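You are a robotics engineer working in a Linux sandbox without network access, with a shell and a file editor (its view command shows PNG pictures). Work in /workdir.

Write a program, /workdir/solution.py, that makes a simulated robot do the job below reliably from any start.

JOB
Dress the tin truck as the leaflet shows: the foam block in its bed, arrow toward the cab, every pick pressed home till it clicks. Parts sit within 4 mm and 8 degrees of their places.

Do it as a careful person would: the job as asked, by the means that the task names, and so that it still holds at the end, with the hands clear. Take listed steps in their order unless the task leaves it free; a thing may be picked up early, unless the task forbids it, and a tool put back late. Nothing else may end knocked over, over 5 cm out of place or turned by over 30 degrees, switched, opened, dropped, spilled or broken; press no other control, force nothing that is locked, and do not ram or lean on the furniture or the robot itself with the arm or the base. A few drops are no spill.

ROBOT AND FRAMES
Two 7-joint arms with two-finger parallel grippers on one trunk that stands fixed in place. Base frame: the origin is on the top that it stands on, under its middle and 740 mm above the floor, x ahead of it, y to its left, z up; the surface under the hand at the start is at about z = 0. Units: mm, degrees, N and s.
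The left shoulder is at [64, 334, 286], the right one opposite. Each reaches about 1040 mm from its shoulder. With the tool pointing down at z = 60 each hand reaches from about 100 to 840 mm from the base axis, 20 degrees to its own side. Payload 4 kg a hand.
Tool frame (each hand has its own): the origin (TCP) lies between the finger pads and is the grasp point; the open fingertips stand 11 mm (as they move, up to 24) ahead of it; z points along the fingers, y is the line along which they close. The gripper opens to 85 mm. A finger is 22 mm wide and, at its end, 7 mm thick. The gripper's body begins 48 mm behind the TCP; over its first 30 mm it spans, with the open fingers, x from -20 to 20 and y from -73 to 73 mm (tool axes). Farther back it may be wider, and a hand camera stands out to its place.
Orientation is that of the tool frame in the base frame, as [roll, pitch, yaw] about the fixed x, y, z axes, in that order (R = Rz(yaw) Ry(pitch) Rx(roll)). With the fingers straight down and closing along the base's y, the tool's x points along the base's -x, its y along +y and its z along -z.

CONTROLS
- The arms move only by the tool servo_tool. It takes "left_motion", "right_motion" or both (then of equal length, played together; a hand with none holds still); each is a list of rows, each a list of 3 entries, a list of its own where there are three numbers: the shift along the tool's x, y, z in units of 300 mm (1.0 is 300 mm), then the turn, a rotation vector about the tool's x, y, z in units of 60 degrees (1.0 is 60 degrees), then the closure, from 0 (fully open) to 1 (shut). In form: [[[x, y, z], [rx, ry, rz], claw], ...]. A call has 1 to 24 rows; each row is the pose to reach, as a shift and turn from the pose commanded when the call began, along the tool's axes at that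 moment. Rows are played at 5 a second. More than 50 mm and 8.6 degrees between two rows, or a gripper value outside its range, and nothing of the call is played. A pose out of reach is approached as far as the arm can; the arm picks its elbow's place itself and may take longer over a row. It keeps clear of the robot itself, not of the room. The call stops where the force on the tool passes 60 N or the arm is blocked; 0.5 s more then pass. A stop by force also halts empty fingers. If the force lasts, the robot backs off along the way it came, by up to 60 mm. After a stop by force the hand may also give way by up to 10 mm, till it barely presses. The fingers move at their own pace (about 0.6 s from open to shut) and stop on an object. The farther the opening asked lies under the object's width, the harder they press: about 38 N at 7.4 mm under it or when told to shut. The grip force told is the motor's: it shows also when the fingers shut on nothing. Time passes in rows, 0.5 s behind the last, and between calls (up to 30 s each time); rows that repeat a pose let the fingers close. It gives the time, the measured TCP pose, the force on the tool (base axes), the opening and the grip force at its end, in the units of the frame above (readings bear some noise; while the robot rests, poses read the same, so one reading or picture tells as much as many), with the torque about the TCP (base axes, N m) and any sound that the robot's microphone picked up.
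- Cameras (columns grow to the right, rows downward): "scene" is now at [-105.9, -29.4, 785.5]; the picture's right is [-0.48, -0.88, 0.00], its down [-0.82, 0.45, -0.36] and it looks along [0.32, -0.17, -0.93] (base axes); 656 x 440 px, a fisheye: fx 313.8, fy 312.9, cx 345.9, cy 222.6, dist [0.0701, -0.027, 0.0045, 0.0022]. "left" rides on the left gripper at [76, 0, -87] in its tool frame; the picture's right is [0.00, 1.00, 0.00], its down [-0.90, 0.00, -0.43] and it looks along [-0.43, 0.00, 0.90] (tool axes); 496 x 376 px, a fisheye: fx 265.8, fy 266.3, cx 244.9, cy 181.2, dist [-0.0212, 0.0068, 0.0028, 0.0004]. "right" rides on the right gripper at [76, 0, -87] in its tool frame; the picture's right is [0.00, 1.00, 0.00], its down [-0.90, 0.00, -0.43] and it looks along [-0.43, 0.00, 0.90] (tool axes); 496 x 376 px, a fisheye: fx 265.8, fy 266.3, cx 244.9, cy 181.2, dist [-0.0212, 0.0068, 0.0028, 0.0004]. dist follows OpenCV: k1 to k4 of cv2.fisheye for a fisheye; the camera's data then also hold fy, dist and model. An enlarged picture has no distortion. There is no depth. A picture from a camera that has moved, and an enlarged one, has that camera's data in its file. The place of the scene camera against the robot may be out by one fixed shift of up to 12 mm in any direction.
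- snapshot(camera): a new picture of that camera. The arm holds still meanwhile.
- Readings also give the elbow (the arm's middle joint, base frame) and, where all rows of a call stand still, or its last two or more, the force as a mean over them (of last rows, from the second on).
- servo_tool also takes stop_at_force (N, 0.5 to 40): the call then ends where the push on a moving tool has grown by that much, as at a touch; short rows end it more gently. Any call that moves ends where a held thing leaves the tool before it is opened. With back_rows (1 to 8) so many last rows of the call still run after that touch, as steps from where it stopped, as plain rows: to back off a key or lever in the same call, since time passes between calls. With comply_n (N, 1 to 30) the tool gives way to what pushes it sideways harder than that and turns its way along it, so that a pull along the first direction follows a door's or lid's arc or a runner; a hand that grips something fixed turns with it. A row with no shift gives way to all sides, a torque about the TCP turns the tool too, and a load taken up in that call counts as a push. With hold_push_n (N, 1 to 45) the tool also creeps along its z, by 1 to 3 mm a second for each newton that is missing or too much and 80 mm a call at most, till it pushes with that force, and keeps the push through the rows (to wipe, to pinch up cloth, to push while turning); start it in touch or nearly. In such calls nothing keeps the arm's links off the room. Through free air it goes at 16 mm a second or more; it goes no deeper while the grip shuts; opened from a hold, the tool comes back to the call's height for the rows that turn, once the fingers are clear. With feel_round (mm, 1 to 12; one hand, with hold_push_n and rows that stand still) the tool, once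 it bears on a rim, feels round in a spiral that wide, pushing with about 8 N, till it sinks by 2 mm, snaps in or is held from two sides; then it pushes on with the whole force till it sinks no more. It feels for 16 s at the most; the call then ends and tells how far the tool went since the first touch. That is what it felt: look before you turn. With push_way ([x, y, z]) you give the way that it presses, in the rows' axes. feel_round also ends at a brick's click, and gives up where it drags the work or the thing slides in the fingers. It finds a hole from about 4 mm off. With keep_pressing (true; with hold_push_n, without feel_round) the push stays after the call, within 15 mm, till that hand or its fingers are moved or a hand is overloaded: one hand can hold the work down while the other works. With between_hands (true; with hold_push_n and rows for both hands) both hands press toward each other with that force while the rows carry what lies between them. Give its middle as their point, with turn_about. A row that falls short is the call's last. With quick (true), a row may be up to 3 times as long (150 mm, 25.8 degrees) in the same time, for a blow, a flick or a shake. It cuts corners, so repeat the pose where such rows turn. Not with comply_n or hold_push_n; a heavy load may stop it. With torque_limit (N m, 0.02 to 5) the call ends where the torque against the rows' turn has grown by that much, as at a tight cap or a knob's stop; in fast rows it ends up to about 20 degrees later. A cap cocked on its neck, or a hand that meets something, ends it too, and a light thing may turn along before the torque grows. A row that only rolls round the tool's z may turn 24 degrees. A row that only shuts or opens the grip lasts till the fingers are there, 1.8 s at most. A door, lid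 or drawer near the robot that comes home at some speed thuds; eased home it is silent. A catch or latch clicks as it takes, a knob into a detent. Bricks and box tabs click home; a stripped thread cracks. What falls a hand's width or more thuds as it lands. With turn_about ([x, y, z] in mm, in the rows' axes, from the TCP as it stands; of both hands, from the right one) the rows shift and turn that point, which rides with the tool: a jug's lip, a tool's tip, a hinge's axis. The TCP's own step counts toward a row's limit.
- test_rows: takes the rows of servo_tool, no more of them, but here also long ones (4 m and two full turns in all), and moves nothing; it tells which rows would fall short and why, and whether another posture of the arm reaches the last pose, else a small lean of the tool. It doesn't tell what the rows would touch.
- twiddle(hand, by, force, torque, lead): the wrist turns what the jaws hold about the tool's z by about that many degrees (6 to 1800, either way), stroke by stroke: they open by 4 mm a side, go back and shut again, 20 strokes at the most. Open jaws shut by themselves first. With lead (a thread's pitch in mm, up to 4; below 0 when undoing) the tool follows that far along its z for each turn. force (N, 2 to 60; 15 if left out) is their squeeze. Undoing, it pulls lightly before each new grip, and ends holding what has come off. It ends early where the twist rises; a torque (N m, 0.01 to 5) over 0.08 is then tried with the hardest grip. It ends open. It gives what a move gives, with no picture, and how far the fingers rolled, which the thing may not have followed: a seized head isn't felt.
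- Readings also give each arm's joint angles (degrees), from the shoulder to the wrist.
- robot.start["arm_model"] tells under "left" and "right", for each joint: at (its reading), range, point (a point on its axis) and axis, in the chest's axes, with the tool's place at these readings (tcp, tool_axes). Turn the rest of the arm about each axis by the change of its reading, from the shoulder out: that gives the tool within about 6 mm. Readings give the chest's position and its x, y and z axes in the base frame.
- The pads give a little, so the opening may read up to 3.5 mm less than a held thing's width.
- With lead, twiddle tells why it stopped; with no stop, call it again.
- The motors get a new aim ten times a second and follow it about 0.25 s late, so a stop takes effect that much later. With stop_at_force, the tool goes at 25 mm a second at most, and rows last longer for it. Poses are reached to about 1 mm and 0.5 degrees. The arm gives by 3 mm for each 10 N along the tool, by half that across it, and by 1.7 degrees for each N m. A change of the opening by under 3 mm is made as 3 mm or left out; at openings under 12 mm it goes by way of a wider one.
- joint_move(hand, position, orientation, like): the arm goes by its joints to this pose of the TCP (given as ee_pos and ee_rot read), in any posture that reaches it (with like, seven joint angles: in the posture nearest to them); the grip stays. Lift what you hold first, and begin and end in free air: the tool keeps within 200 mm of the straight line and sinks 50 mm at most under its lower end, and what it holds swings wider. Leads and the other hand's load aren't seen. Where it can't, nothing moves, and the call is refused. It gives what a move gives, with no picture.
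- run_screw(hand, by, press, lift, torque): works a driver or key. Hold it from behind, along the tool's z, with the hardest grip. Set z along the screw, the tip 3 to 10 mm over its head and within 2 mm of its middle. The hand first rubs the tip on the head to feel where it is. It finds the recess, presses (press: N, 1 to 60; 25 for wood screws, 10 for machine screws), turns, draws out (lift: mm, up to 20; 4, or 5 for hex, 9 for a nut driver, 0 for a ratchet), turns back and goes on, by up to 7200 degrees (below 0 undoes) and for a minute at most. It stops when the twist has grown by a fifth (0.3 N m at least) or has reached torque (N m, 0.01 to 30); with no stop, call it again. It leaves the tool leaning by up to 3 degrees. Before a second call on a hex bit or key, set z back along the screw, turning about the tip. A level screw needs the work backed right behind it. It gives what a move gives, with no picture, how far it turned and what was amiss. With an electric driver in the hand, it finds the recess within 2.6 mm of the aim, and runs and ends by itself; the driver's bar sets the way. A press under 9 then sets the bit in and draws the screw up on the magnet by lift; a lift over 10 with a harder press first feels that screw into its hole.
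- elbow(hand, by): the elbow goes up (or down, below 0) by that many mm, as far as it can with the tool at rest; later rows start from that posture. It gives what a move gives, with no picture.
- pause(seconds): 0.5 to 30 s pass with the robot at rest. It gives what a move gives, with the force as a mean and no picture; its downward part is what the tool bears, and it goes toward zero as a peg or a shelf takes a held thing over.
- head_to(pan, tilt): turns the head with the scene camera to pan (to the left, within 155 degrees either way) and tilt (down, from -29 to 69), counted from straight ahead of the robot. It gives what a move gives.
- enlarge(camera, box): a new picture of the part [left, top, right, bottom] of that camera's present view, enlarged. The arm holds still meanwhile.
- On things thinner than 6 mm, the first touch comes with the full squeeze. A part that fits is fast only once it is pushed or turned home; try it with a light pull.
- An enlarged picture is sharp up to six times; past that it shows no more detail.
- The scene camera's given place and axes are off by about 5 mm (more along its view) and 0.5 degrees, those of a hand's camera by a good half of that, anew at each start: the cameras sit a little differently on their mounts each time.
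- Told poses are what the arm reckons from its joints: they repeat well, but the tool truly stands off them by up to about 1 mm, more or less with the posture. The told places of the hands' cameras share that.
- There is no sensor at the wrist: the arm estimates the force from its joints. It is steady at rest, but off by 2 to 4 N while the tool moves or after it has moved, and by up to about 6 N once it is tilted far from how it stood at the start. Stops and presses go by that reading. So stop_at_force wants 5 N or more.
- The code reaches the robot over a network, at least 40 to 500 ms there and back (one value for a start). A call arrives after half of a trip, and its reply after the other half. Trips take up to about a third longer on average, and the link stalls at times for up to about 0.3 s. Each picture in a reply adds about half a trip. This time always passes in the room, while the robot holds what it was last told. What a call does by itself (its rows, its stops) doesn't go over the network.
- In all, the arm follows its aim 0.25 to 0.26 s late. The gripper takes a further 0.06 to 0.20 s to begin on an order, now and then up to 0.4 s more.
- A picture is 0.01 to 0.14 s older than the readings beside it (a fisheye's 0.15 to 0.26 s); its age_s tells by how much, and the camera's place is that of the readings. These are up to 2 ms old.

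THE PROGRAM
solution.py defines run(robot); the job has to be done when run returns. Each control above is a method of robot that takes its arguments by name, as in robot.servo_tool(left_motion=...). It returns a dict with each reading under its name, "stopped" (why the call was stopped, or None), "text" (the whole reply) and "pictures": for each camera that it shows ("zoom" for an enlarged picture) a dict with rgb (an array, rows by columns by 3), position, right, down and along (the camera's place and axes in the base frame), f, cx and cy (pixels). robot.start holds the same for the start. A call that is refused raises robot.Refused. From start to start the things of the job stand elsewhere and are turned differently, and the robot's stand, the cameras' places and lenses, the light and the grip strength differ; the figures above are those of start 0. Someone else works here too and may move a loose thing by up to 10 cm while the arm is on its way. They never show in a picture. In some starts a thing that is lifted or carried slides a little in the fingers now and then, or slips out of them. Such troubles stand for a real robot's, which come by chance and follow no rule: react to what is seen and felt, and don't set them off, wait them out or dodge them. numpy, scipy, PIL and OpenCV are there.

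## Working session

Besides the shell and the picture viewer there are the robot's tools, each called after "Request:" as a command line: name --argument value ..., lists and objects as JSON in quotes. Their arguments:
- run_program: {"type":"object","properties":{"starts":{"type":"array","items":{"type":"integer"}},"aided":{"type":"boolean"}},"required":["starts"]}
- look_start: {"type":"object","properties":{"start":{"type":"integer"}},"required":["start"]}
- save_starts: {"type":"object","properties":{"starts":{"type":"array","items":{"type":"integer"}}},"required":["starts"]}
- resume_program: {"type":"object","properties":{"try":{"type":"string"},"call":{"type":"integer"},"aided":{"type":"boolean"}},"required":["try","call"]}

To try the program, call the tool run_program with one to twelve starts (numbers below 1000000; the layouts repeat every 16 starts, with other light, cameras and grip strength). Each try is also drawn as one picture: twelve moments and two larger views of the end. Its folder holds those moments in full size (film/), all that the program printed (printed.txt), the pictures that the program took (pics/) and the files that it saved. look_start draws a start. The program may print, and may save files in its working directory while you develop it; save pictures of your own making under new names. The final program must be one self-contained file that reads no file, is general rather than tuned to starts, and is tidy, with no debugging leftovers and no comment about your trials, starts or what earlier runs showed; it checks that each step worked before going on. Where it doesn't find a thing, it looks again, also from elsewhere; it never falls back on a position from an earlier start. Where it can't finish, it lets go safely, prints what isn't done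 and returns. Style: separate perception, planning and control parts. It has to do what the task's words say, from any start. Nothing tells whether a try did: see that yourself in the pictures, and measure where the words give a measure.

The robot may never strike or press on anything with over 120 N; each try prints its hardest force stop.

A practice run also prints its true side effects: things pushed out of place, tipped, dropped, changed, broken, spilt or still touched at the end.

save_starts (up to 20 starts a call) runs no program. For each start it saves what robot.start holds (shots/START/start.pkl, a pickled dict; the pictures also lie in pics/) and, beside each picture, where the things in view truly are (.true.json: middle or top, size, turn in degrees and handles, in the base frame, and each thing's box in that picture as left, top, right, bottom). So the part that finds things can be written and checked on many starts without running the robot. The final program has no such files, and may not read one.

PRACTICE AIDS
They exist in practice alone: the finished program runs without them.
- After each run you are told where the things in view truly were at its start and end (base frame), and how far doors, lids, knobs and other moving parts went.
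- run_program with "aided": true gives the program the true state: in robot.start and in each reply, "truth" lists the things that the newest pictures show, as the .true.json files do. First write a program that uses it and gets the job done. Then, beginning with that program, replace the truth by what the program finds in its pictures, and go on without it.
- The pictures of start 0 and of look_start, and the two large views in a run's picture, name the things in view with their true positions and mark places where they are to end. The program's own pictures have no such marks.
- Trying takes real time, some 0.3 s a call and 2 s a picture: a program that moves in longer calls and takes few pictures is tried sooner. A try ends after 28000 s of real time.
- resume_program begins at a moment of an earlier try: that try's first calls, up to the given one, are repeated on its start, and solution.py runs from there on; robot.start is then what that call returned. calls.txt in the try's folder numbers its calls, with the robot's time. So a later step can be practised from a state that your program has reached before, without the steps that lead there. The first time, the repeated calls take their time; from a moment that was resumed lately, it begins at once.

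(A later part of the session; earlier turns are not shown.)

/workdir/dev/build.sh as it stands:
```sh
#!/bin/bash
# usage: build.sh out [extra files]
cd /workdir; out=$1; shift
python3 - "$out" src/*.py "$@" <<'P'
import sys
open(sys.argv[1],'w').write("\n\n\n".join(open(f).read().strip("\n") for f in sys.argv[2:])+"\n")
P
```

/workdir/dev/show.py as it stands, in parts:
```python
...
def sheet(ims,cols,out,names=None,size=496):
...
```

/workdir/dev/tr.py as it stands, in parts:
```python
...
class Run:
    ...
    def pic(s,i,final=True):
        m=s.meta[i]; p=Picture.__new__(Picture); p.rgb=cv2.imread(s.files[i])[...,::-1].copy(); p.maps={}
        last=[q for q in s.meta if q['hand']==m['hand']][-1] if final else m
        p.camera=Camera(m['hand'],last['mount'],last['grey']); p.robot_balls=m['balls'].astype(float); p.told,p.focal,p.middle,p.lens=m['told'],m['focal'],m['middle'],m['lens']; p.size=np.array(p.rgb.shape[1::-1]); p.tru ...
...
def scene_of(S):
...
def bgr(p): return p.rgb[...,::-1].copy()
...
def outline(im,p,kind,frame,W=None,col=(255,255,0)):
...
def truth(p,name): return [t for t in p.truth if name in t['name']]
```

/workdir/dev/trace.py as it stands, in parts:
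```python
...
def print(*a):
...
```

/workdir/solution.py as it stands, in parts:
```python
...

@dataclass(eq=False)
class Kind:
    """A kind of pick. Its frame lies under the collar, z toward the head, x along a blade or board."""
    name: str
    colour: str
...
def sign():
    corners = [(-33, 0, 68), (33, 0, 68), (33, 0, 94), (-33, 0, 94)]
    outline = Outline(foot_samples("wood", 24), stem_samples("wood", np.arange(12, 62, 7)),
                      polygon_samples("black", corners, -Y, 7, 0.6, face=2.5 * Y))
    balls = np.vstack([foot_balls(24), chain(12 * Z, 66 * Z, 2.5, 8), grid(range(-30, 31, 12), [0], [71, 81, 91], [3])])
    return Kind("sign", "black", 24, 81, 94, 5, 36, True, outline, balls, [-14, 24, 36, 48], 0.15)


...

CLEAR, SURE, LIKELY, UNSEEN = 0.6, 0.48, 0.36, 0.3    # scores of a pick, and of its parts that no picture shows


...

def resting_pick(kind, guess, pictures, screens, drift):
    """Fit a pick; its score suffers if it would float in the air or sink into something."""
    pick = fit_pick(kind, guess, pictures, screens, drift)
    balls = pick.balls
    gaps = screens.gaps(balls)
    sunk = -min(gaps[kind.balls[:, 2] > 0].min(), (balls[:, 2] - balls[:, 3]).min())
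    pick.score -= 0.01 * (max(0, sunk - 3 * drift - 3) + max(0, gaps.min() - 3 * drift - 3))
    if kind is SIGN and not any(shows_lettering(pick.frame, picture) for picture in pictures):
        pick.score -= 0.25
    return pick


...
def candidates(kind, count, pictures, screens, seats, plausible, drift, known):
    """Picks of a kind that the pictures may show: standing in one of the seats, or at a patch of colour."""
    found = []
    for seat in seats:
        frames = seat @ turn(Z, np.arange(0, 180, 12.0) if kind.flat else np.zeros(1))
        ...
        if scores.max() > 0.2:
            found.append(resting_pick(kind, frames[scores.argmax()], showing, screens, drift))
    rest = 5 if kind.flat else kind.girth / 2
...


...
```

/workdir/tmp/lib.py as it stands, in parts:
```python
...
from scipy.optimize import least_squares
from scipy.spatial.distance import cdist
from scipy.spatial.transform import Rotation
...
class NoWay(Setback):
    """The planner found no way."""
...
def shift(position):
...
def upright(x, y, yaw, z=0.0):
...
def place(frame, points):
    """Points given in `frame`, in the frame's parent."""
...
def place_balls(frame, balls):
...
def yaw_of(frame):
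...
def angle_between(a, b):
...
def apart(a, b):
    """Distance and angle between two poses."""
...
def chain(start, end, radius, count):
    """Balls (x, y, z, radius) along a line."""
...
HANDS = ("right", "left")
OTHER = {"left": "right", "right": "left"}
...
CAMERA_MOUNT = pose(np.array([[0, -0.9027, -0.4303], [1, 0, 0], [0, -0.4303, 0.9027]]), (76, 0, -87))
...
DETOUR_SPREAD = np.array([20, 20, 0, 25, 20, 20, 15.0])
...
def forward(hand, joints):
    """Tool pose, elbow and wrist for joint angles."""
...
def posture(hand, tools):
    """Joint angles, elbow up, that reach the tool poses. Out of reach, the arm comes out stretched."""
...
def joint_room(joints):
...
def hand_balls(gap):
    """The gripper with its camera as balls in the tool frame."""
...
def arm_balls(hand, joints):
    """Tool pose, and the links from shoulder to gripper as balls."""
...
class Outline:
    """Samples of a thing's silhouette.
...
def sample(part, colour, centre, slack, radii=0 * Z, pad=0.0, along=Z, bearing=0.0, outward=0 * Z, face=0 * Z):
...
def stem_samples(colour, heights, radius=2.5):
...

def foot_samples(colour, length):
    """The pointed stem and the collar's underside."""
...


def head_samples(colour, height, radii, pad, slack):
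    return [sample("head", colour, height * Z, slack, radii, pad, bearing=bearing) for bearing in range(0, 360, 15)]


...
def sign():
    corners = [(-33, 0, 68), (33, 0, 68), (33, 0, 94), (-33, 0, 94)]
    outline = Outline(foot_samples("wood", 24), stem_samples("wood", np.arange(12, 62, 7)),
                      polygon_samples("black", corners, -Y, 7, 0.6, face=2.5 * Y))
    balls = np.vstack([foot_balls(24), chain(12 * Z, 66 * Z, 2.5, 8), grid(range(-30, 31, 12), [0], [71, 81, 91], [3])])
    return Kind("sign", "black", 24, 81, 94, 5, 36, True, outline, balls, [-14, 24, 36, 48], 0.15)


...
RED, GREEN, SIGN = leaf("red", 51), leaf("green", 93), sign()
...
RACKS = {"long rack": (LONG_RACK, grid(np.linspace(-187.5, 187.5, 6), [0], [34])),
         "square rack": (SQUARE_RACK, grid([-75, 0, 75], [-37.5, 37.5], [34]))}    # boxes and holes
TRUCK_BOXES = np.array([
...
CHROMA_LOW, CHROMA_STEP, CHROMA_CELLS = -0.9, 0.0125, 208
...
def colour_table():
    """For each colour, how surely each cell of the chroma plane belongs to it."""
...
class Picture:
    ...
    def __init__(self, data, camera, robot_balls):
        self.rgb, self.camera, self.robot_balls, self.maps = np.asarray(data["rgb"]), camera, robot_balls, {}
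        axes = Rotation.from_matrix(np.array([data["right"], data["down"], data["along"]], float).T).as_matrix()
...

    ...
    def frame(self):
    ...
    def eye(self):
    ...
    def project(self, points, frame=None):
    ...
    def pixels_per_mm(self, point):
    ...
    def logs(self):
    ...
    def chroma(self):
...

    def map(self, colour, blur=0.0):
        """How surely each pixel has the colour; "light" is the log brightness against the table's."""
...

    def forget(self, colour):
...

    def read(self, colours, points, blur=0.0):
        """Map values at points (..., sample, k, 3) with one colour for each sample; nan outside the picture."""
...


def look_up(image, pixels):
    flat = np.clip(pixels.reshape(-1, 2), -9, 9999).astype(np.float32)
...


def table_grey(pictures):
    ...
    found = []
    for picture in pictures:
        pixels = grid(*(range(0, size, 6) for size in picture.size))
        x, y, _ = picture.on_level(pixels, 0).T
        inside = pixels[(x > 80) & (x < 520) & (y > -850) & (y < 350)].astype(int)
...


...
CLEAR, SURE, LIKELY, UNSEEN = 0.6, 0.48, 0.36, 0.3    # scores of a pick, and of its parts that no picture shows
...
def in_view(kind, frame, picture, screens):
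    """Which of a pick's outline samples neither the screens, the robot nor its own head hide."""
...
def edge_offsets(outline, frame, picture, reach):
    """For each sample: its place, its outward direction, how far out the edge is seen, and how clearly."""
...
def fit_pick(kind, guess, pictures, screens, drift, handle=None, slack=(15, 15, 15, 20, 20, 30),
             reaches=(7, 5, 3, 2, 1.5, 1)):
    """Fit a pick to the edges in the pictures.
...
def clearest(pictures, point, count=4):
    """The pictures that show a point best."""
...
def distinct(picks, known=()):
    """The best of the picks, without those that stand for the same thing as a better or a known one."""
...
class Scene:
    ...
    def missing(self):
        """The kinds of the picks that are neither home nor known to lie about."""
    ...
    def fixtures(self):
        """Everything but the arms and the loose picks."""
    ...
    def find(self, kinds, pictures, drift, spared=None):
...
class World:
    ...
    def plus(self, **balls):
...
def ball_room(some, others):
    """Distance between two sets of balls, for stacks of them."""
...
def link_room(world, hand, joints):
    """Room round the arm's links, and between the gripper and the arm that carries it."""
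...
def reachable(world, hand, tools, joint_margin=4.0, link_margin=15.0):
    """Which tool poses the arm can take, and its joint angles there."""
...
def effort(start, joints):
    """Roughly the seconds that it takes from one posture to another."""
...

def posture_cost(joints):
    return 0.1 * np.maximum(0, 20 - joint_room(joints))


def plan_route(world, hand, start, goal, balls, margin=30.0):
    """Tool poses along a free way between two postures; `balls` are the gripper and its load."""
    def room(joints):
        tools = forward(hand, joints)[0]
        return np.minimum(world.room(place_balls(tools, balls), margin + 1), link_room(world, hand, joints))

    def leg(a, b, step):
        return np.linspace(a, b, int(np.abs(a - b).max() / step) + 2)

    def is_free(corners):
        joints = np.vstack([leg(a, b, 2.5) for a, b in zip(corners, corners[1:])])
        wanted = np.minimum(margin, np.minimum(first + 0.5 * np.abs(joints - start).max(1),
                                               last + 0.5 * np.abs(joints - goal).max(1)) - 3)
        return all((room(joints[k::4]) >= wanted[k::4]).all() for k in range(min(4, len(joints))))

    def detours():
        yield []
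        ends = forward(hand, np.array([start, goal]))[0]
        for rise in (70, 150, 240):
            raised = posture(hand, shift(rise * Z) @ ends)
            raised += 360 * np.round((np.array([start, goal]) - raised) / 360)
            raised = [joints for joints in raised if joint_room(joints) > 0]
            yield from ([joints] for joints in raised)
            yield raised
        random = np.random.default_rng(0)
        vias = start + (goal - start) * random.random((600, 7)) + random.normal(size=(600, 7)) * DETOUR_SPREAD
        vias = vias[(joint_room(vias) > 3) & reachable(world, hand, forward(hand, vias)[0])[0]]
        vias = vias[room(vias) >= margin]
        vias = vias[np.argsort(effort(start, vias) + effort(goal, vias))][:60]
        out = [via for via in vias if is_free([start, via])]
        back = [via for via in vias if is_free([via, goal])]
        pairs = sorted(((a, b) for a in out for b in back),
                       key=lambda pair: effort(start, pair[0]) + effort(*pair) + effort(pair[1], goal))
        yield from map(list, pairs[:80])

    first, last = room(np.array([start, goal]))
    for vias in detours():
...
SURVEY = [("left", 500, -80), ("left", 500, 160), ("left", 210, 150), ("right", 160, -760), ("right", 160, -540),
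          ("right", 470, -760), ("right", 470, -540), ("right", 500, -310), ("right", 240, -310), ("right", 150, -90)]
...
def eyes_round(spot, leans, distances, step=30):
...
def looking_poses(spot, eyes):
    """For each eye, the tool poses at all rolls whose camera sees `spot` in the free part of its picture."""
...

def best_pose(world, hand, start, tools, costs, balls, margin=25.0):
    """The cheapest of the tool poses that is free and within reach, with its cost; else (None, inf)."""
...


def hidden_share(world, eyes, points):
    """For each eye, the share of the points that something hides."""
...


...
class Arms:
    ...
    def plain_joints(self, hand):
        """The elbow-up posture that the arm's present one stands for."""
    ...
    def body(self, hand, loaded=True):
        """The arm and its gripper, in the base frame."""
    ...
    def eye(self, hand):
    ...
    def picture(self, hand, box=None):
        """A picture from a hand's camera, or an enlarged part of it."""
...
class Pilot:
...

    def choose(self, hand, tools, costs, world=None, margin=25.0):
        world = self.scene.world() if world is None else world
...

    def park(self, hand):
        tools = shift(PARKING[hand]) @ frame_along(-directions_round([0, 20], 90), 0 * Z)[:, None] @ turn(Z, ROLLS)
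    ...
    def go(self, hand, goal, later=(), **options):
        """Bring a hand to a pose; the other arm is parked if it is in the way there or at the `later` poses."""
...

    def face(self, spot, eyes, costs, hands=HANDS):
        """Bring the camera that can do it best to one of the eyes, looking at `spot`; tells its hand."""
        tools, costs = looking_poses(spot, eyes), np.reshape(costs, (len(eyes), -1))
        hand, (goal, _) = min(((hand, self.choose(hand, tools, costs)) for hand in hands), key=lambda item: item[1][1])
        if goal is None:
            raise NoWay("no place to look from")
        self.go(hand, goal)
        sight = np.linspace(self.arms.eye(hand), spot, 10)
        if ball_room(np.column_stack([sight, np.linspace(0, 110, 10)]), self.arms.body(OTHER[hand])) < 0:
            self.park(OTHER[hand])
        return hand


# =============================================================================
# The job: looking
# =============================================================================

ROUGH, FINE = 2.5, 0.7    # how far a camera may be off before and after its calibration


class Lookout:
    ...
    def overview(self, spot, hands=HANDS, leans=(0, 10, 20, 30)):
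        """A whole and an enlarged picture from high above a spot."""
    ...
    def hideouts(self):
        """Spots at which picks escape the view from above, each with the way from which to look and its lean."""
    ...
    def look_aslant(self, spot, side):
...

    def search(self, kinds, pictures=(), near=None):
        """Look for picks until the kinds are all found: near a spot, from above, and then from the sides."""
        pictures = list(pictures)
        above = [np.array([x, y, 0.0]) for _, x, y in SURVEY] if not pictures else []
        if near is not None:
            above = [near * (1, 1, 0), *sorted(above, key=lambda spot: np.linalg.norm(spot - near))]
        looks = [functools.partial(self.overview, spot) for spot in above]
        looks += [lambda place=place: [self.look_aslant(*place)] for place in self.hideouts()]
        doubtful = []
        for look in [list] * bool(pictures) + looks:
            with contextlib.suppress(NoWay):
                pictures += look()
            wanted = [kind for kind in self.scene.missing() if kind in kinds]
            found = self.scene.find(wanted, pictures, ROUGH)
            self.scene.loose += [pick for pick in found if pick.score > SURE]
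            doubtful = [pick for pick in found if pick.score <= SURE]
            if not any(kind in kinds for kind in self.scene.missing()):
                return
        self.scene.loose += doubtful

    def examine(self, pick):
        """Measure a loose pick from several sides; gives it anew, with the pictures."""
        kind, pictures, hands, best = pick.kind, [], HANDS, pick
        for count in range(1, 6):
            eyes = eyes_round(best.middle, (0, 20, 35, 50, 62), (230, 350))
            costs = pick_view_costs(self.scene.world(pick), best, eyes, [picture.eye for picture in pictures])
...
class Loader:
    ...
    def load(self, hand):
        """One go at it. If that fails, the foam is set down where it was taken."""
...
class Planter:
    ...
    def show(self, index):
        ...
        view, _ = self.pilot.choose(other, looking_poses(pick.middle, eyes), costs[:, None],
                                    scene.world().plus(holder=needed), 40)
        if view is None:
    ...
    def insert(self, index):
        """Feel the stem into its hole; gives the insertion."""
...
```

View /workdir/tmp/o.png

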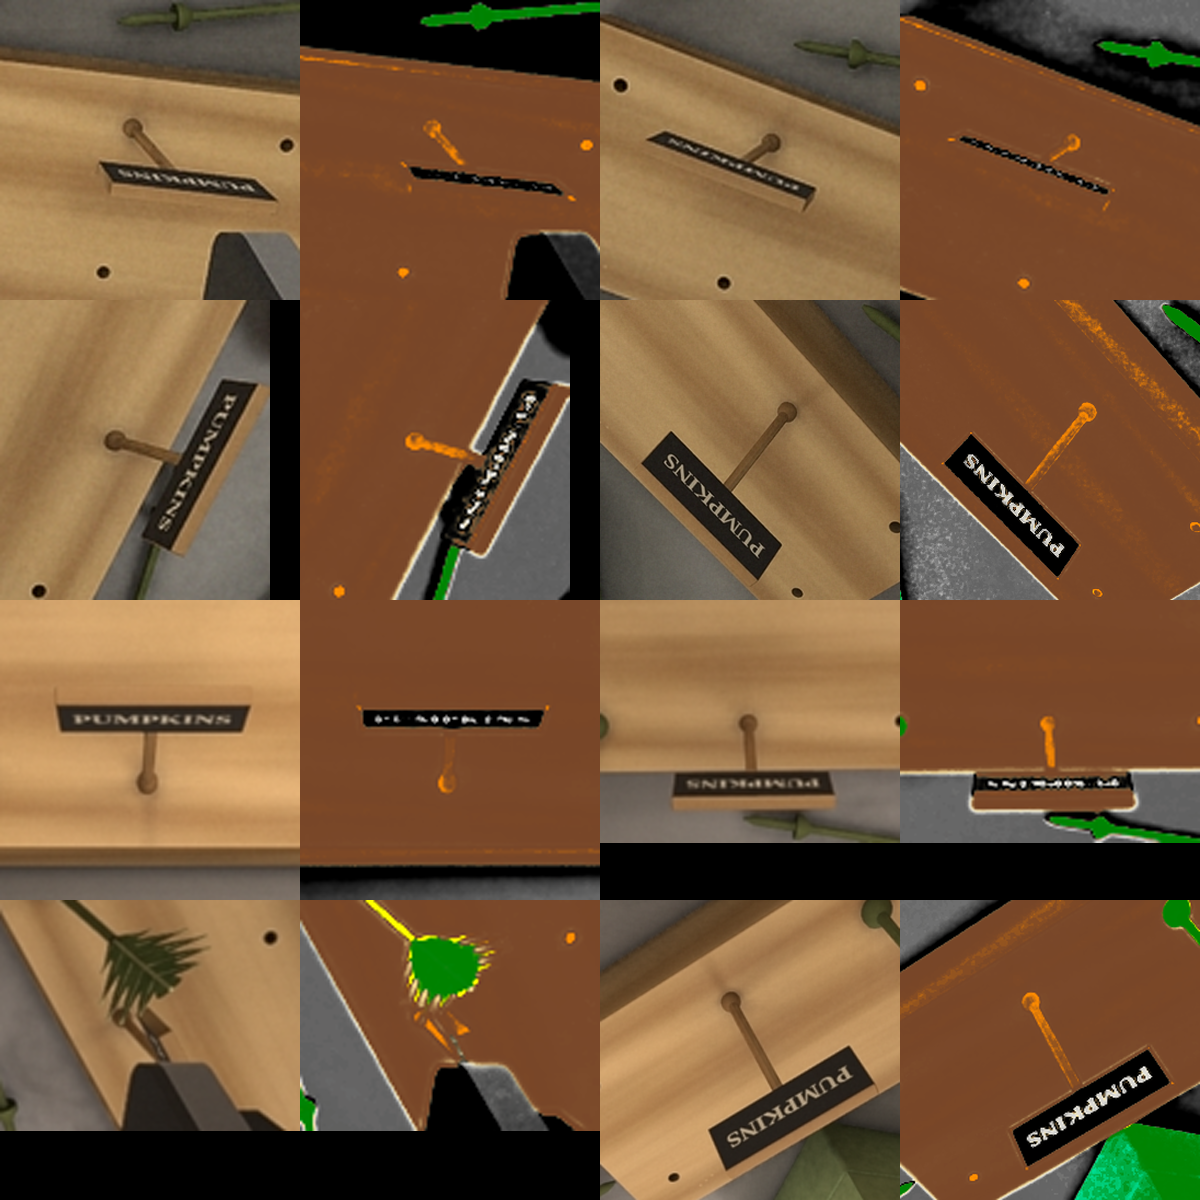

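```bash
cd /workdir && export OMP_NUM_THREADS=1 OPENBLAS_NUM_THREADS=1 && cat > dev/ed.py <<'E'
import glob
def sub(f,a,b,n=1):
    f=glob.glob('/workdir/src/'+f+'*')[0] if f[0].isdigit() else f
    s=open(f).read(); assert s.count(a)>=1,('missing',f,a[:60]); assert n!=1 or s.count(a)==1,('many',f,a[:60]); open(f,'w').write(s.replace(a,b))
def cut(f,a,b,new):
    """replace from the start of a up to (not including) b; b=None: to the end"""
    f=glob.glob('/workdir/src/'+f+'*')[0] if f[0].isdigit() else f
    s=open(f).read(); assert s.count(a)==1,('start',f,a,s.count(a)); i=s.index(a); j=len(s) if b is None else s.index(b,i+1); open(f,'w').write(s[:i]+new+s[j:])
E
cat > tmp/e.py <<'E'
import sys; sys.path.insert(0,'dev')
from ed import *
sub('00','from scipy.spatial.distance','from scipy.sparse.csgraph import dijkstra\nfrom scipy.spatial.distance')
cut('50','def posture_cost',None,'''def posture_cost(joints):
    return 0.1 * np.maximum(0, 20 - joint_room(joints)) + 0.05 * np.maximum(0, np.abs(joints[..., 0]) - 85)


def waypoints(world, hand, start, goal):
    """Postures by which a detour may lead: over and behind its ends, and scattered round the straight way."""
    ends = np.array([start, goal])
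    tools = forward(hand, ends)[0]
    near = posture(hand, np.array([shift(rise * Z) @ tools @ shift(-back * Z)
                                   for rise in (0, 70, 150, 240) for back in (0, 60)][1:]))
    near += 360 * np.round((ends - near) / 360)
    random = np.random.default_rng(0)
    shares = np.clip(random.uniform(-0.15, 1.15, (900, 7)), 0, 1)
    far = start + (goal - start) * shares + random.normal(size=shares.shape) * DETOUR_SPREAD
    joints = np.vstack([*near, far])
    return joints[(joint_room(joints) > 1) & reachable(world, hand, forward(hand, joints)[0], 1.0)[0]]


def plan_route(world, hand, start, goal, balls, margin=30.0):
    """Tool poses along a free way between two postures; `balls` are the gripper and its load."""
    def has_room(joints):
        wanted = np.minimum(first + 0.5 * np.abs(joints - start).max(1), last + 0.5 * np.abs(joints - goal).max(1))
        return room(joints) >= np.minimum(margin, wanted - 3)

    def room(joints):
        tools = forward(hand, joints)[0]
        return np.minimum(world.room(place_balls(tools, balls), margin + 1), link_room(world, hand, joints))

    def leg(a, b, step):
        return np.linspace(nodes[a], nodes[b], int(np.abs(nodes[a] - nodes[b]).max() / step) + 2)

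    @functools.lru_cache(maxsize=None)
    def is_free(a, b):
        joints = leg(a, b, 2.5)
        return all(has_room(joints[k::4]).all() for k in (1, 3, 0, 2) if k < len(joints))

    nodes = np.array([start, goal])
    first, last = room(nodes)
    if not is_free(0, 1):
        vias = waypoints(world, hand, start, goal)
        nodes = np.vstack([nodes, vias[has_room(vias)][:160]])
    lengths = (effort(nodes[:, None], nodes) + 0.2) ** 1.1
    for _ in range(700):
        onward, legs, node = dijkstra(lengths, indices=1, return_predecessors=True)[1], [], 0
        while onward[node] >= 0:
            legs.append((node, onward[node]))
            node = onward[node]
        blocked = next((ends for ends in legs if not is_free(*ends)), None)
        if not legs:
            break
        if blocked is None:
            return forward(hand, np.vstack([leg(*ends, 0.5) for ends in legs]))[0]
        lengths[blocked] = lengths[blocked[::-1]] = np.inf
    raise NoWay(f"no free way for the {hand} arm")
''')
cut('52','def best_pose','def hidden_share','''def best_pose(world, hand, start, tools, costs, balls, margin=25.0, spot=None):
    """The cheapest of the tool poses that is free and within reach, with its cost; else (None, inf).

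    With a `spot`, the arm must also leave its own camera's view of that spot free.
    """
    tools, costs = tools.reshape(-1, 4, 4), np.broadcast_to(costs, tools.shape[:-2]).ravel()
    joints = posture(hand, tools)
    costs = costs + 0.8 * effort(start, joints) + posture_cost(joints)
    order = np.argsort(costs)
    order = order[np.isfinite(costs[order]) & (joint_room(joints[order]) > 8)]
    for part in np.array_split(order, len(order) // 60 + 1):
        part = part[reachable(world, hand, tools[part], 8.0, 25.0)[0]]
        part = part[world.room(place_balls(tools[part], balls)) > margin]
        if spot is not None and len(part):
            sights = sight_balls((tools[part] @ CAMERA_MOUNT)[:, :3, 3], spot)
            part = part[ball_room(sights, arm_balls(hand, joints[part])[1]) > 0]
        if len(part):
            return tools[part[0]], costs[part[0]]
    return None, np.inf


def sight_balls(eyes, spot):
    """The cone of view from each eye to a spot, as balls."""
    balls = chain(eyes, np.broadcast_to(spot, eyes.shape), 0, 10)
    balls[..., 3] = np.linspace(0, 90, 10)
    return balls


''')
cut('62','    def choose','    def park','''    def choose(self, hand, tools, costs, world=None, **options):
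        world = self.scene.world() if world is None else world
        return best_pose(world, hand, self.arms.plain_joints(hand), tools, costs, self.arms.balls(hand), **options)

''')
cut('62','    def face',None,'''    def face(self, spot, eyes, costs, hands=HANDS):
        """Bring the camera that can do it best to one of the eyes, looking at `spot`; tells its hand."""
        tools, costs = looking_poses(spot, eyes), np.reshape(costs, (len(eyes), -1))
        for _ in range(3):
            choices = {hand: self.choose(hand, tools, costs, spot=spot) for hand in hands}
            hand = min(choices, key=lambda hand: choices[hand][1])
            goal = choices[hand][0]
            if goal is None:
                break
            try:
                self.go(hand, goal)
            except NoWay:
                costs = np.where(apart(tools, goal)[1] < 45, np.inf, costs)
                continue
            if ball_room(sight_balls(self.arms.eye(hand), spot), self.arms.body(OTHER[hand])) < 0:
                self.park(OTHER[hand])
            return hand
        raise NoWay("no place to look from")
''')
sub('74','scene.world().plus(holder=needed), 40)','scene.world().plus(holder=needed), margin=40, spot=pick.middle)')
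# maps
sub('40','''self.rgb, self.camera, self.robot_balls, self.maps = np.asarray(data["rgb"]), camera, robot_balls, {}''','''self.rgb, self.camera, self.robot_balls = np.asarray(data["rgb"]), camera, robot_balls''')
cut('40','    def map(self','    def read(self','''    @functools.cached_property
    def cells(self):
        cells = np.clip((self.chroma() - self.camera.grey - CHROMA_LOW) / CHROMA_STEP, 0, CHROMA_CELLS - 1)
        return (cells.astype(int) @ (CHROMA_CELLS, 1)).astype(np.uint16)

    def map(self, colour, blur=0.0):
        """How surely each pixel has the colour; "light" is the log brightness against the table's."""
        return colour_map(self, colour, round(blur))

''')
sub('40','def look_up(image','''@functools.lru_cache(maxsize=130)
def colour_map(picture, colour, blur):
    if blur:
        values = cv2.GaussianBlur(picture.map(colour), (0, 0), blur)
    elif colour == "light":
        light = picture.logs().mean(-1)
        table = light[picture.map("grey") > 0.5]
        values = light - np.percentile(table if table.size > light.size / 8 else light, 60)
    elif colour == "black":
        values = picture.map("grey+tin+cream") * np.clip((-0.28 - picture.map("light")) / 0.25, 0, 1)
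    elif colour == "white":
        values = picture.map("tin+tin+cream") / 2 * np.clip((picture.map("light") + 0.4) / 0.4, 0, 1)
    elif colour == "dowel":    # brown, and thin or darker than the wood round it
        brown, window = picture.map("wood+orange"), np.ones((41, 41), np.uint8)
        darker = np.clip((cv2.morphologyEx(picture.map("light"), cv2.MORPH_BLACKHAT, window) - 0.12) / 0.25, 0, 1)
        values = np.maximum(cv2.morphologyEx(brown, cv2.MORPH_TOPHAT, window), brown * darker)
    else:
        values = sum(colour_table()[part] for part in colour.split("+"))[picture.cells]
    return values.astype(np.float32)


def look_up(image''')
sub('44','''        for picture in pictures:
            picture.forget(kind.colour)
''','')
cut('30','def foot_samples','def head_samples','''def foot_samples(colour, length, radius=2.5, collar=(7, 7, 0.7)):
    """The pointed stem and the collar's underside."""
    return (stem_samples(colour, np.linspace(7.5 - length, -3, 7), radius)
            + [sample("stem", colour, (2 - length) * Z, 0.6, pad=1.0, bearing=bearing) for bearing in (0, 180, 270)]
            + [sample("stem", colour, 0 * Z, 0.4, radii=collar, bearing=bearing) for bearing in (5, 175)])


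''')
sub('30','''Outline(foot_samples("wood", 24), stem_samples("wood", np.arange(12, 62, 7)),''','''Outline(foot_samples("dowel", 24, 2.25, (3.5, 3.5, 0.7)), stem_samples("dowel", np.arange(12, 62, 7), 2.25),''')
sub('30','[-14, 24, 36, 48], 0.15)','[-14, 24, 36, 48], 0.3)')
cut('70','    def search','    def examine','''    def search(self, kinds, pictures=(), near=None):
        """Look for picks until the kinds are all found: near a spot, from above, and then from the sides."""
        pictures, doubtful = list(pictures), []
        above = [np.array([x, y, 0.0]) for _, x, y in SURVEY] if not pictures else []
        if near is not None:
            above = [near * (1, 1, 0), *sorted(above, key=lambda spot: np.linalg.norm(spot - near))]
        looks = [(None, None)] * bool(pictures) + [(spot, None) for spot in above] + self.hideouts()
        for spot, side in looks:
            wanted, showing = [kind for kind in self.scene.missing() if kind in kinds], pictures
            if not wanted:
                return
            if spot is not None:
                try:
                    fresh = self.overview(spot) if side is None else [self.look_aslant(spot, side)]
                except NoWay:
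                    continue
                showing, pictures = fresh + clearest(pictures, spot, 3), pictures + fresh
            found = self.scene.find(wanted, showing, ROUGH)
            self.scene.loose += [pick for pick in found if pick.score > SURE]
            doubtful += [pick for pick in found if pick.score <= SURE]
        for pick in distinct(doubtful, self.scene.loose):
            if pick.kind in self.scene.missing():
                self.scene.loose.append(pick)

''')
sub('dev/tr.py','; p.maps={}','')
E
python3 tmp/e.py; cat > tmp/a.py <<'E'
import sys,time; sys.path.insert(0,'dev')
from tr import *
R=Run(32); S=R.states[-1]; sc=scene_of(S)
T=sc.frames['truck']
s=place(T,(-130,-80,60)); d=(0,-1,1)
eyes=eyes_round(s,(0,15,22,35,45,55,65),(260,330,420),15)
tools=looking_poses(s,eyes); costs=0.3*angle_between(eyes-s,T[:3,:3]@d)
st=posture('right',forward('right',S['joints']['right'])[0])
g,c=best_pose(sc.world(),'right',st,tools,costs[:,None],hand_balls(85),spot=s)
lt,ll=arm_balls('left',S['joints']['left'])
W=sc.world().plus(other=np.vstack([ll,place_balls(lt,hand_balls(85))]))
t=time.time(); w=plan_route(W,'right',st,posture('right',g),hand_balls(85)); print(len(w),time.time()-t); print(posture('right',w[::len(w)//8]))
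ims=[]
for n,ids in ((32,[24,13,9,7]),(46,[24,25,13,9])):
    R=Run(n); sc=scene_of(R.states[-1]); sc.loose=[]; P=[R.pic(i) for i in ids]; t=truth(R.pic(len(R.meta)-1),'sign')[0]
    for pp in (P,P[2:],P[:2]):
      for p in sc.find([SIGN],pp,2.5): print(n,p.score,p.spread,p.middle-t['centre'],p.frame[:3,2]*100,yaw_of(p.frame),t['yaw'])
    for q in P[:2]:
        u=q.project(p.middle); h=int(70*q.pixels_per_mm(p.middle)); x0,y0=np.maximum(u-h,0).astype(int)
        ims+=[outline(bgr(q),q,SIGN,p.frame)[y0:y0+2*h,x0:x0+2*h],(q.map('dowel')*255).astype('u1')[y0:y0+2*h,x0:x0+2*h,None].repeat(3,2)]
sheet(ims,4,'tmp/o.png',size=300)
E
python3 tmp/a.py
```

```text
299 0.3478415012359619
[[136.4   3.   -0.  122.4  18.3  94.  108.6]
 [132.4  -3.6  -0.  111.5  17.5 107.4 109.9]
 [113.9 -10.7  -0.  104.6   9.8 105.8  94.2]
 [ 95.4 -17.9  -0.   97.7   2.2 104.3  78.5]
 [ 77.4 -10.8  -0.   90.6  -0.9 104.   64.9]
 [ 58.9   3.7  -0.   83.2  -1.8 104.3  51.7]
 [ 40.4  18.2  -0.   75.8  -2.7 104.6  38.5]
 [ 22.   32.7  -0.   68.3  -3.6 104.9  25.4]
 [  3.5  47.2  -0.   60.9  -4.4 105.3  12.2]]
32 0.5232872447871083 2.439954660760657 [ 5.9  4.3 -2.7] [-9.9 -3.3 99.4] 99.0199186989447 98.0
32 0.36960357001208416 6.768079890833095 [4.4 8.6 5.1] [-12.7 -12.9  98.3] 99.75824381729342 98.0
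32 0.6190267182769776 2.612245425467881 [ 7.6  3.1 -3.8] [-9.1 -2.  99.6] 98.42937173446283 98.0
46 0.5153409767299291 2.034687250835917 [ 5.5  1.9 -2. ] [-11.5  -2.2  99.3] 90.4790833122805 90.0
46 0.3883952159156578 3.8978072852606114 [4.1 0.7 4.4] [-12.3  -3.   99.2] 90.52469194161746 90.0
46 0.6753055571211112 2.7823000172559578 [ 4.1  2.4 -3.3] [-3.  -1.4 99.9] 90.09358727954755 90.0
```

View /workdir/tmp/o.png

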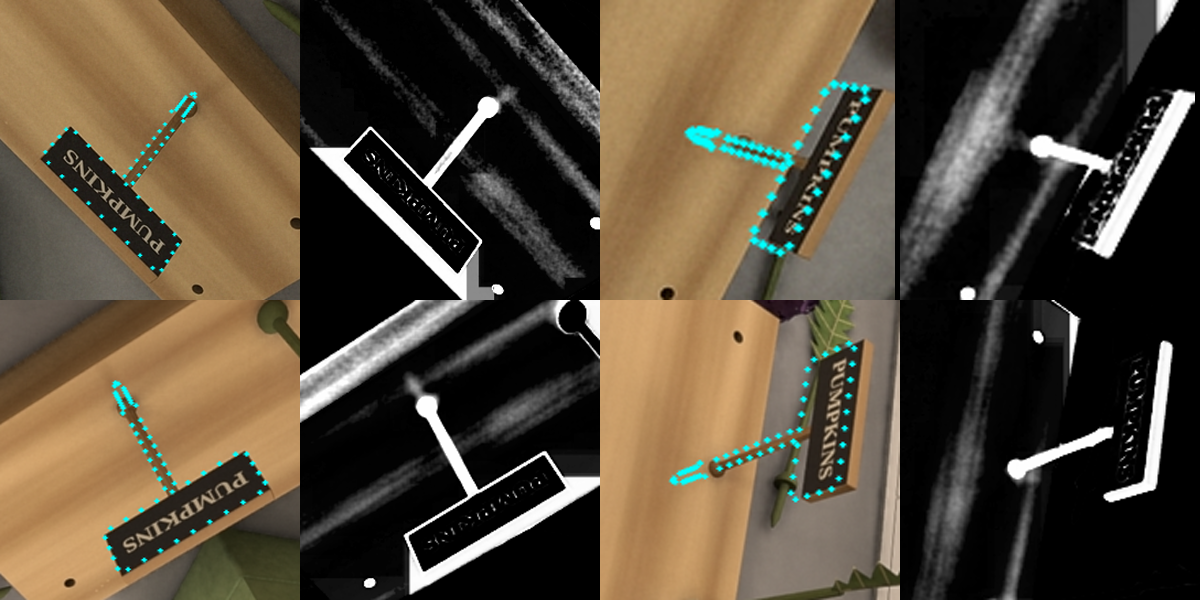

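```bash
cd /workdir && export OMP_NUM_THREADS=1 OPENBLAS_NUM_THREADS=1 && cat > tmp/a.py <<'E'
import sys,time; sys.path.insert(0,'dev')
from tr import *
ims=[]
for n,ids in ((32,[24,13]),(46,[24,25])):
    R=Run(n); sc=scene_of(R.states[-1]); sc.loose=[]; P=[R.pic(i) for i in ids]; t=truth(R.pic(len(R.meta)-1),'sign')[0]; print(t, sc.frames['square rack'][:3,3], truth(R.pic(len(R.meta)-1),'square'))
    F=upright(*t['centre'][:2],t['yaw'],t['centre'][2]-35)
    f=fit_pick(SIGN,F,P,sc.fixtures(),2.5); print(f.score,f.middle-t['centre'],f.frame[:3,2]*100)
    for q in P:
        pts,nr,off,cl=edge_offsets(SIGN.outline,F,q,3); v=in_view(SIGN,F,q,sc.fixtures()); print(q.eye,np.where(v&(cl>.5),off,np.nan)[19:])
        u=q.project(f.middle); h=int(60*q.pixels_per_mm(f.middle)); x0,y0=np.maximum(u-h,0).astype(int)
        ims+=[outline(bgr(q),q,SIGN,F,sc.fixtures())[y0:y0+2*h,x0:x0+2*h],(q.map('black')*255).astype('u1')[y0:y0+2*h,x0:x0+2*h,None].repeat(3,2)]
sheet(ims,4,'tmp/o.png',size=320)
E
python3 tmp/a.py
```

```text
{'name': 'black sign pick', 'centre': [266.0, -591.0, 69.0], 'size': [66.0, 9.0, 118.0], 'yaw': 98.0, 'tilt': 0, 'foot_top_z': [10.0, 128.0], 'call': 57} [ 303.3 -584.6    0. ] [{'name': 'square pick rack', 'centre': [303.0, -586.0, 17.0], 'size': [200.0, 125.0, 34.0], 'yaw': 98.0, 'tilt': 0, 'foot_top_z': [0.0, 34.0], 'call': 53}]
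0.619269323748566 [ 7.6  3.  -3.8] [-9.1 -2.  99.6]
[  13.6 -662.4  389.1] [ 2.1 -1.7  2.  -1.7  2.  -1.6  2.1 -1.5  2.2 -1.6  1.9 -1.7  1.8 -1.6  1.8 -1.5 -1.6 -1.5 -1.5 -1.5 -1.4 -1.4 -1.5 -1.3 -1.2  0.4  0.4  0.4  0.5 -1.  -0.9 -0.8 -0.8 -0.8 -0.7 -0.7 -0.9 -0.6 -2.8
 -2.8 -2.9 -2.9]
[ 471.1 -540.1  513.2] [ 0.8  1.8  0.6  1.3  1.   nan  1.   1.3  0.4  0.7  0.3  0.1  0.3  1.7 -0.4  0.8  0.2  0.1 -0.1  0.1  nan  4.   4.3  4.2  0.6  4.2  nan -2.3  nan -2.2  nan -2.1 -2.3 -2.2 -2.2 -2.2 -2.3  nan  nan
  0.2 -0.2  0.1]
{'name': 'black sign pick', 'centre': [297.0, -550.0, 69.0], 'size': [66.0, 9.0, 118.0], 'yaw': 90.0, 'tilt': 0, 'foot_top_z': [10.0, 128.0], 'call': 77} [ 334.2 -548.4    0. ] [{'name': 'square pick rack', 'centre': [335.0, -550.0, 17.0], 'size': [200.0, 125.0, 34.0], 'yaw': 90.0, 'tilt': 0, 'foot_top_z': [0.0, 34.0], 'call': 76}]
0.6750156204449365 [ 4.4  2.5 -3.4] [-3.2 -1.4 99.9]
[  96.6 -546.2  325.8] [ 2.6 -2.1  2.5 -2.1  2.5 -2.   2.7 -1.8  2.6 -1.8  2.4 -1.8  2.3 -1.8  2.3 -1.8 -2.3 -1.9 -1.9 -2.  -1.8 -2.1 -2.1 -2.1 -2.1 -0.1  0.6  0.4  0.5 -0.7 -0.7 -0.6 -0.7 -0.7 -0.7 -0.7 -0.8  nan -3.4
 -3.4 -3.5 -3.7]
[ 501.6 -385.3  329.3] [-0.5  1.9 -0.1  1.3 -0.4  0.9 -0.7  0.7 -0.5  0.6 -0.7  0.7 -0.4  1.2  0.1  0.4  4.   3.7 -0.7  0.6  1.  -0.1  0.1  0.1 -0.1 -1.1 -1.4 -1.4 -1.4 -1.7 -1.8 -1.9 -1.8 -1.8 -2.  -2.1 -2.  -1.9  nan
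 -0.1 -1.3 -1.2]
```

View /workdir/tmp/o.png

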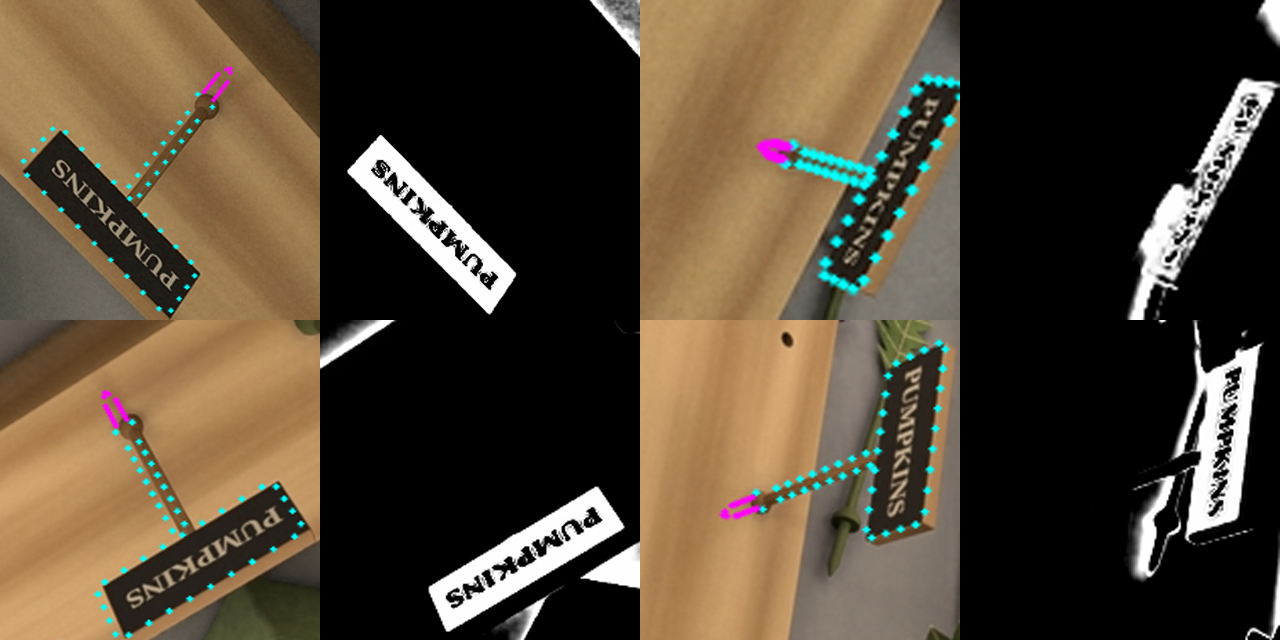

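```bash
cd /workdir && export OMP_NUM_THREADS=1 OPENBLAS_NUM_THREADS=1 && cat > tmp/e.py <<'E'
import sys; sys.path.insert(0,'dev')
from ed import *
sub('30','corners = [(-33, 0, 68), (33, 0, 68), (33, 0, 94), (-33, 0, 94)]','corners = [(-32, 0, 69), (32, 0, 69), (32, 0, 93), (-32, 0, 93)]')
sub('30','radius=2.5, collar=(7, 7, 0.7)):','radius=2.5, collar=(7, 7, 0.7), height=0):')
sub('30','[sample("stem", colour, 0 * Z, 0.4, radii=collar','[sample("stem", colour, height * Z, 0.4, radii=collar')
sub('30','2.25, (3.5, 3.5, 0.7))','2.25, (4.5, 4.5, 4.5), 3)')
sub('44','''def resting_pick(kind, guess, pictures, screens, drift):''','''def resting_pick(kind, guess, pictures, screens, drift, **options):''')
sub('44','''    pick = fit_pick(kind, guess, pictures, screens, drift)
    balls''','''    pick = fit_pick(kind, guess, pictures, screens, drift, **options)
    balls''')
sub('44','''            found.append(resting_pick(kind, frames[scores.argmax()], showing, screens, drift))''','''            found.append(resting_pick(kind, frames[scores.argmax()], showing, screens, drift, slack=SEATED_SLACK))''')
sub('44','''

@dataclass(eq=False)
class Pick:''','''SEATED_SLACK = (3, 3, 3, 2, 2, 30)                    # of a pick that stands in a hole, in mm and degrees


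@dataclass(eq=False)
class Pick:''')
sub('44','no picture shows\nSEATED','no picture shows\nSEATED')
E
python3 tmp/e.py; head -8 src/44*; cat > tmp/a.py <<'E'
import sys,time; sys.path.insert(0,'dev')
from tr import *
for n,ids in ((32,[24,13,9,7]),(46,[24,25,13,9])):
    R=Run(n); sc=scene_of(R.states[-1]); sc.loose=[]; P=[R.pic(i) for i in ids]; t=truth(R.pic(len(R.meta)-1),'sign')[0]
    for pp in (P,P[2:],P[:2]):
      for p in sc.find([SIGN],pp,2.5): print(n,'%.2f'%p.score,p.middle-t['centre'],p.frame[:3,2]*100,yaw_of(p.frame),t['yaw'])
E
python3 tmp/a.py; dev/build.sh solution.py dev/trace.py
```

```text
# =============================================================================
# Perception: the picks
# =============================================================================

CLEAR, SURE, LIKELY, UNSEEN = 0.6, 0.48, 0.36, 0.3    # scores of a pick, and of its parts that no picture shows
SEATED_SLACK = (3, 3, 3, 2, 2, 30)                    # of a pick that stands in a hole, in mm and degrees


32 0.55 [ 2.1  2.2 -1.4] [-4.  -1.1 99.9] 98.38368855719995 98.0
32 0.43 [4.4 7.7 0.4] [-10.2  -9.   99.1] 99.38170004977094 98.0
32 0.67 [ 2.6  1.7 -0.9] [ -2.8  -1.1 100. ] 98.54777984605339 98.0
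46 0.63 [ 0.5  1.4 -1.2] [ -0.4  -1.  100. ] 90.05170076064901 90.0
46 0.44 [2.6 1.3 0.8] [-7.7 -2.4 99.7] 90.37209591171715 90.0
46 0.77 [ 0.8  1.6 -1.5] [  0.2  -1.  100. ] 89.6661774895446 90.0
```

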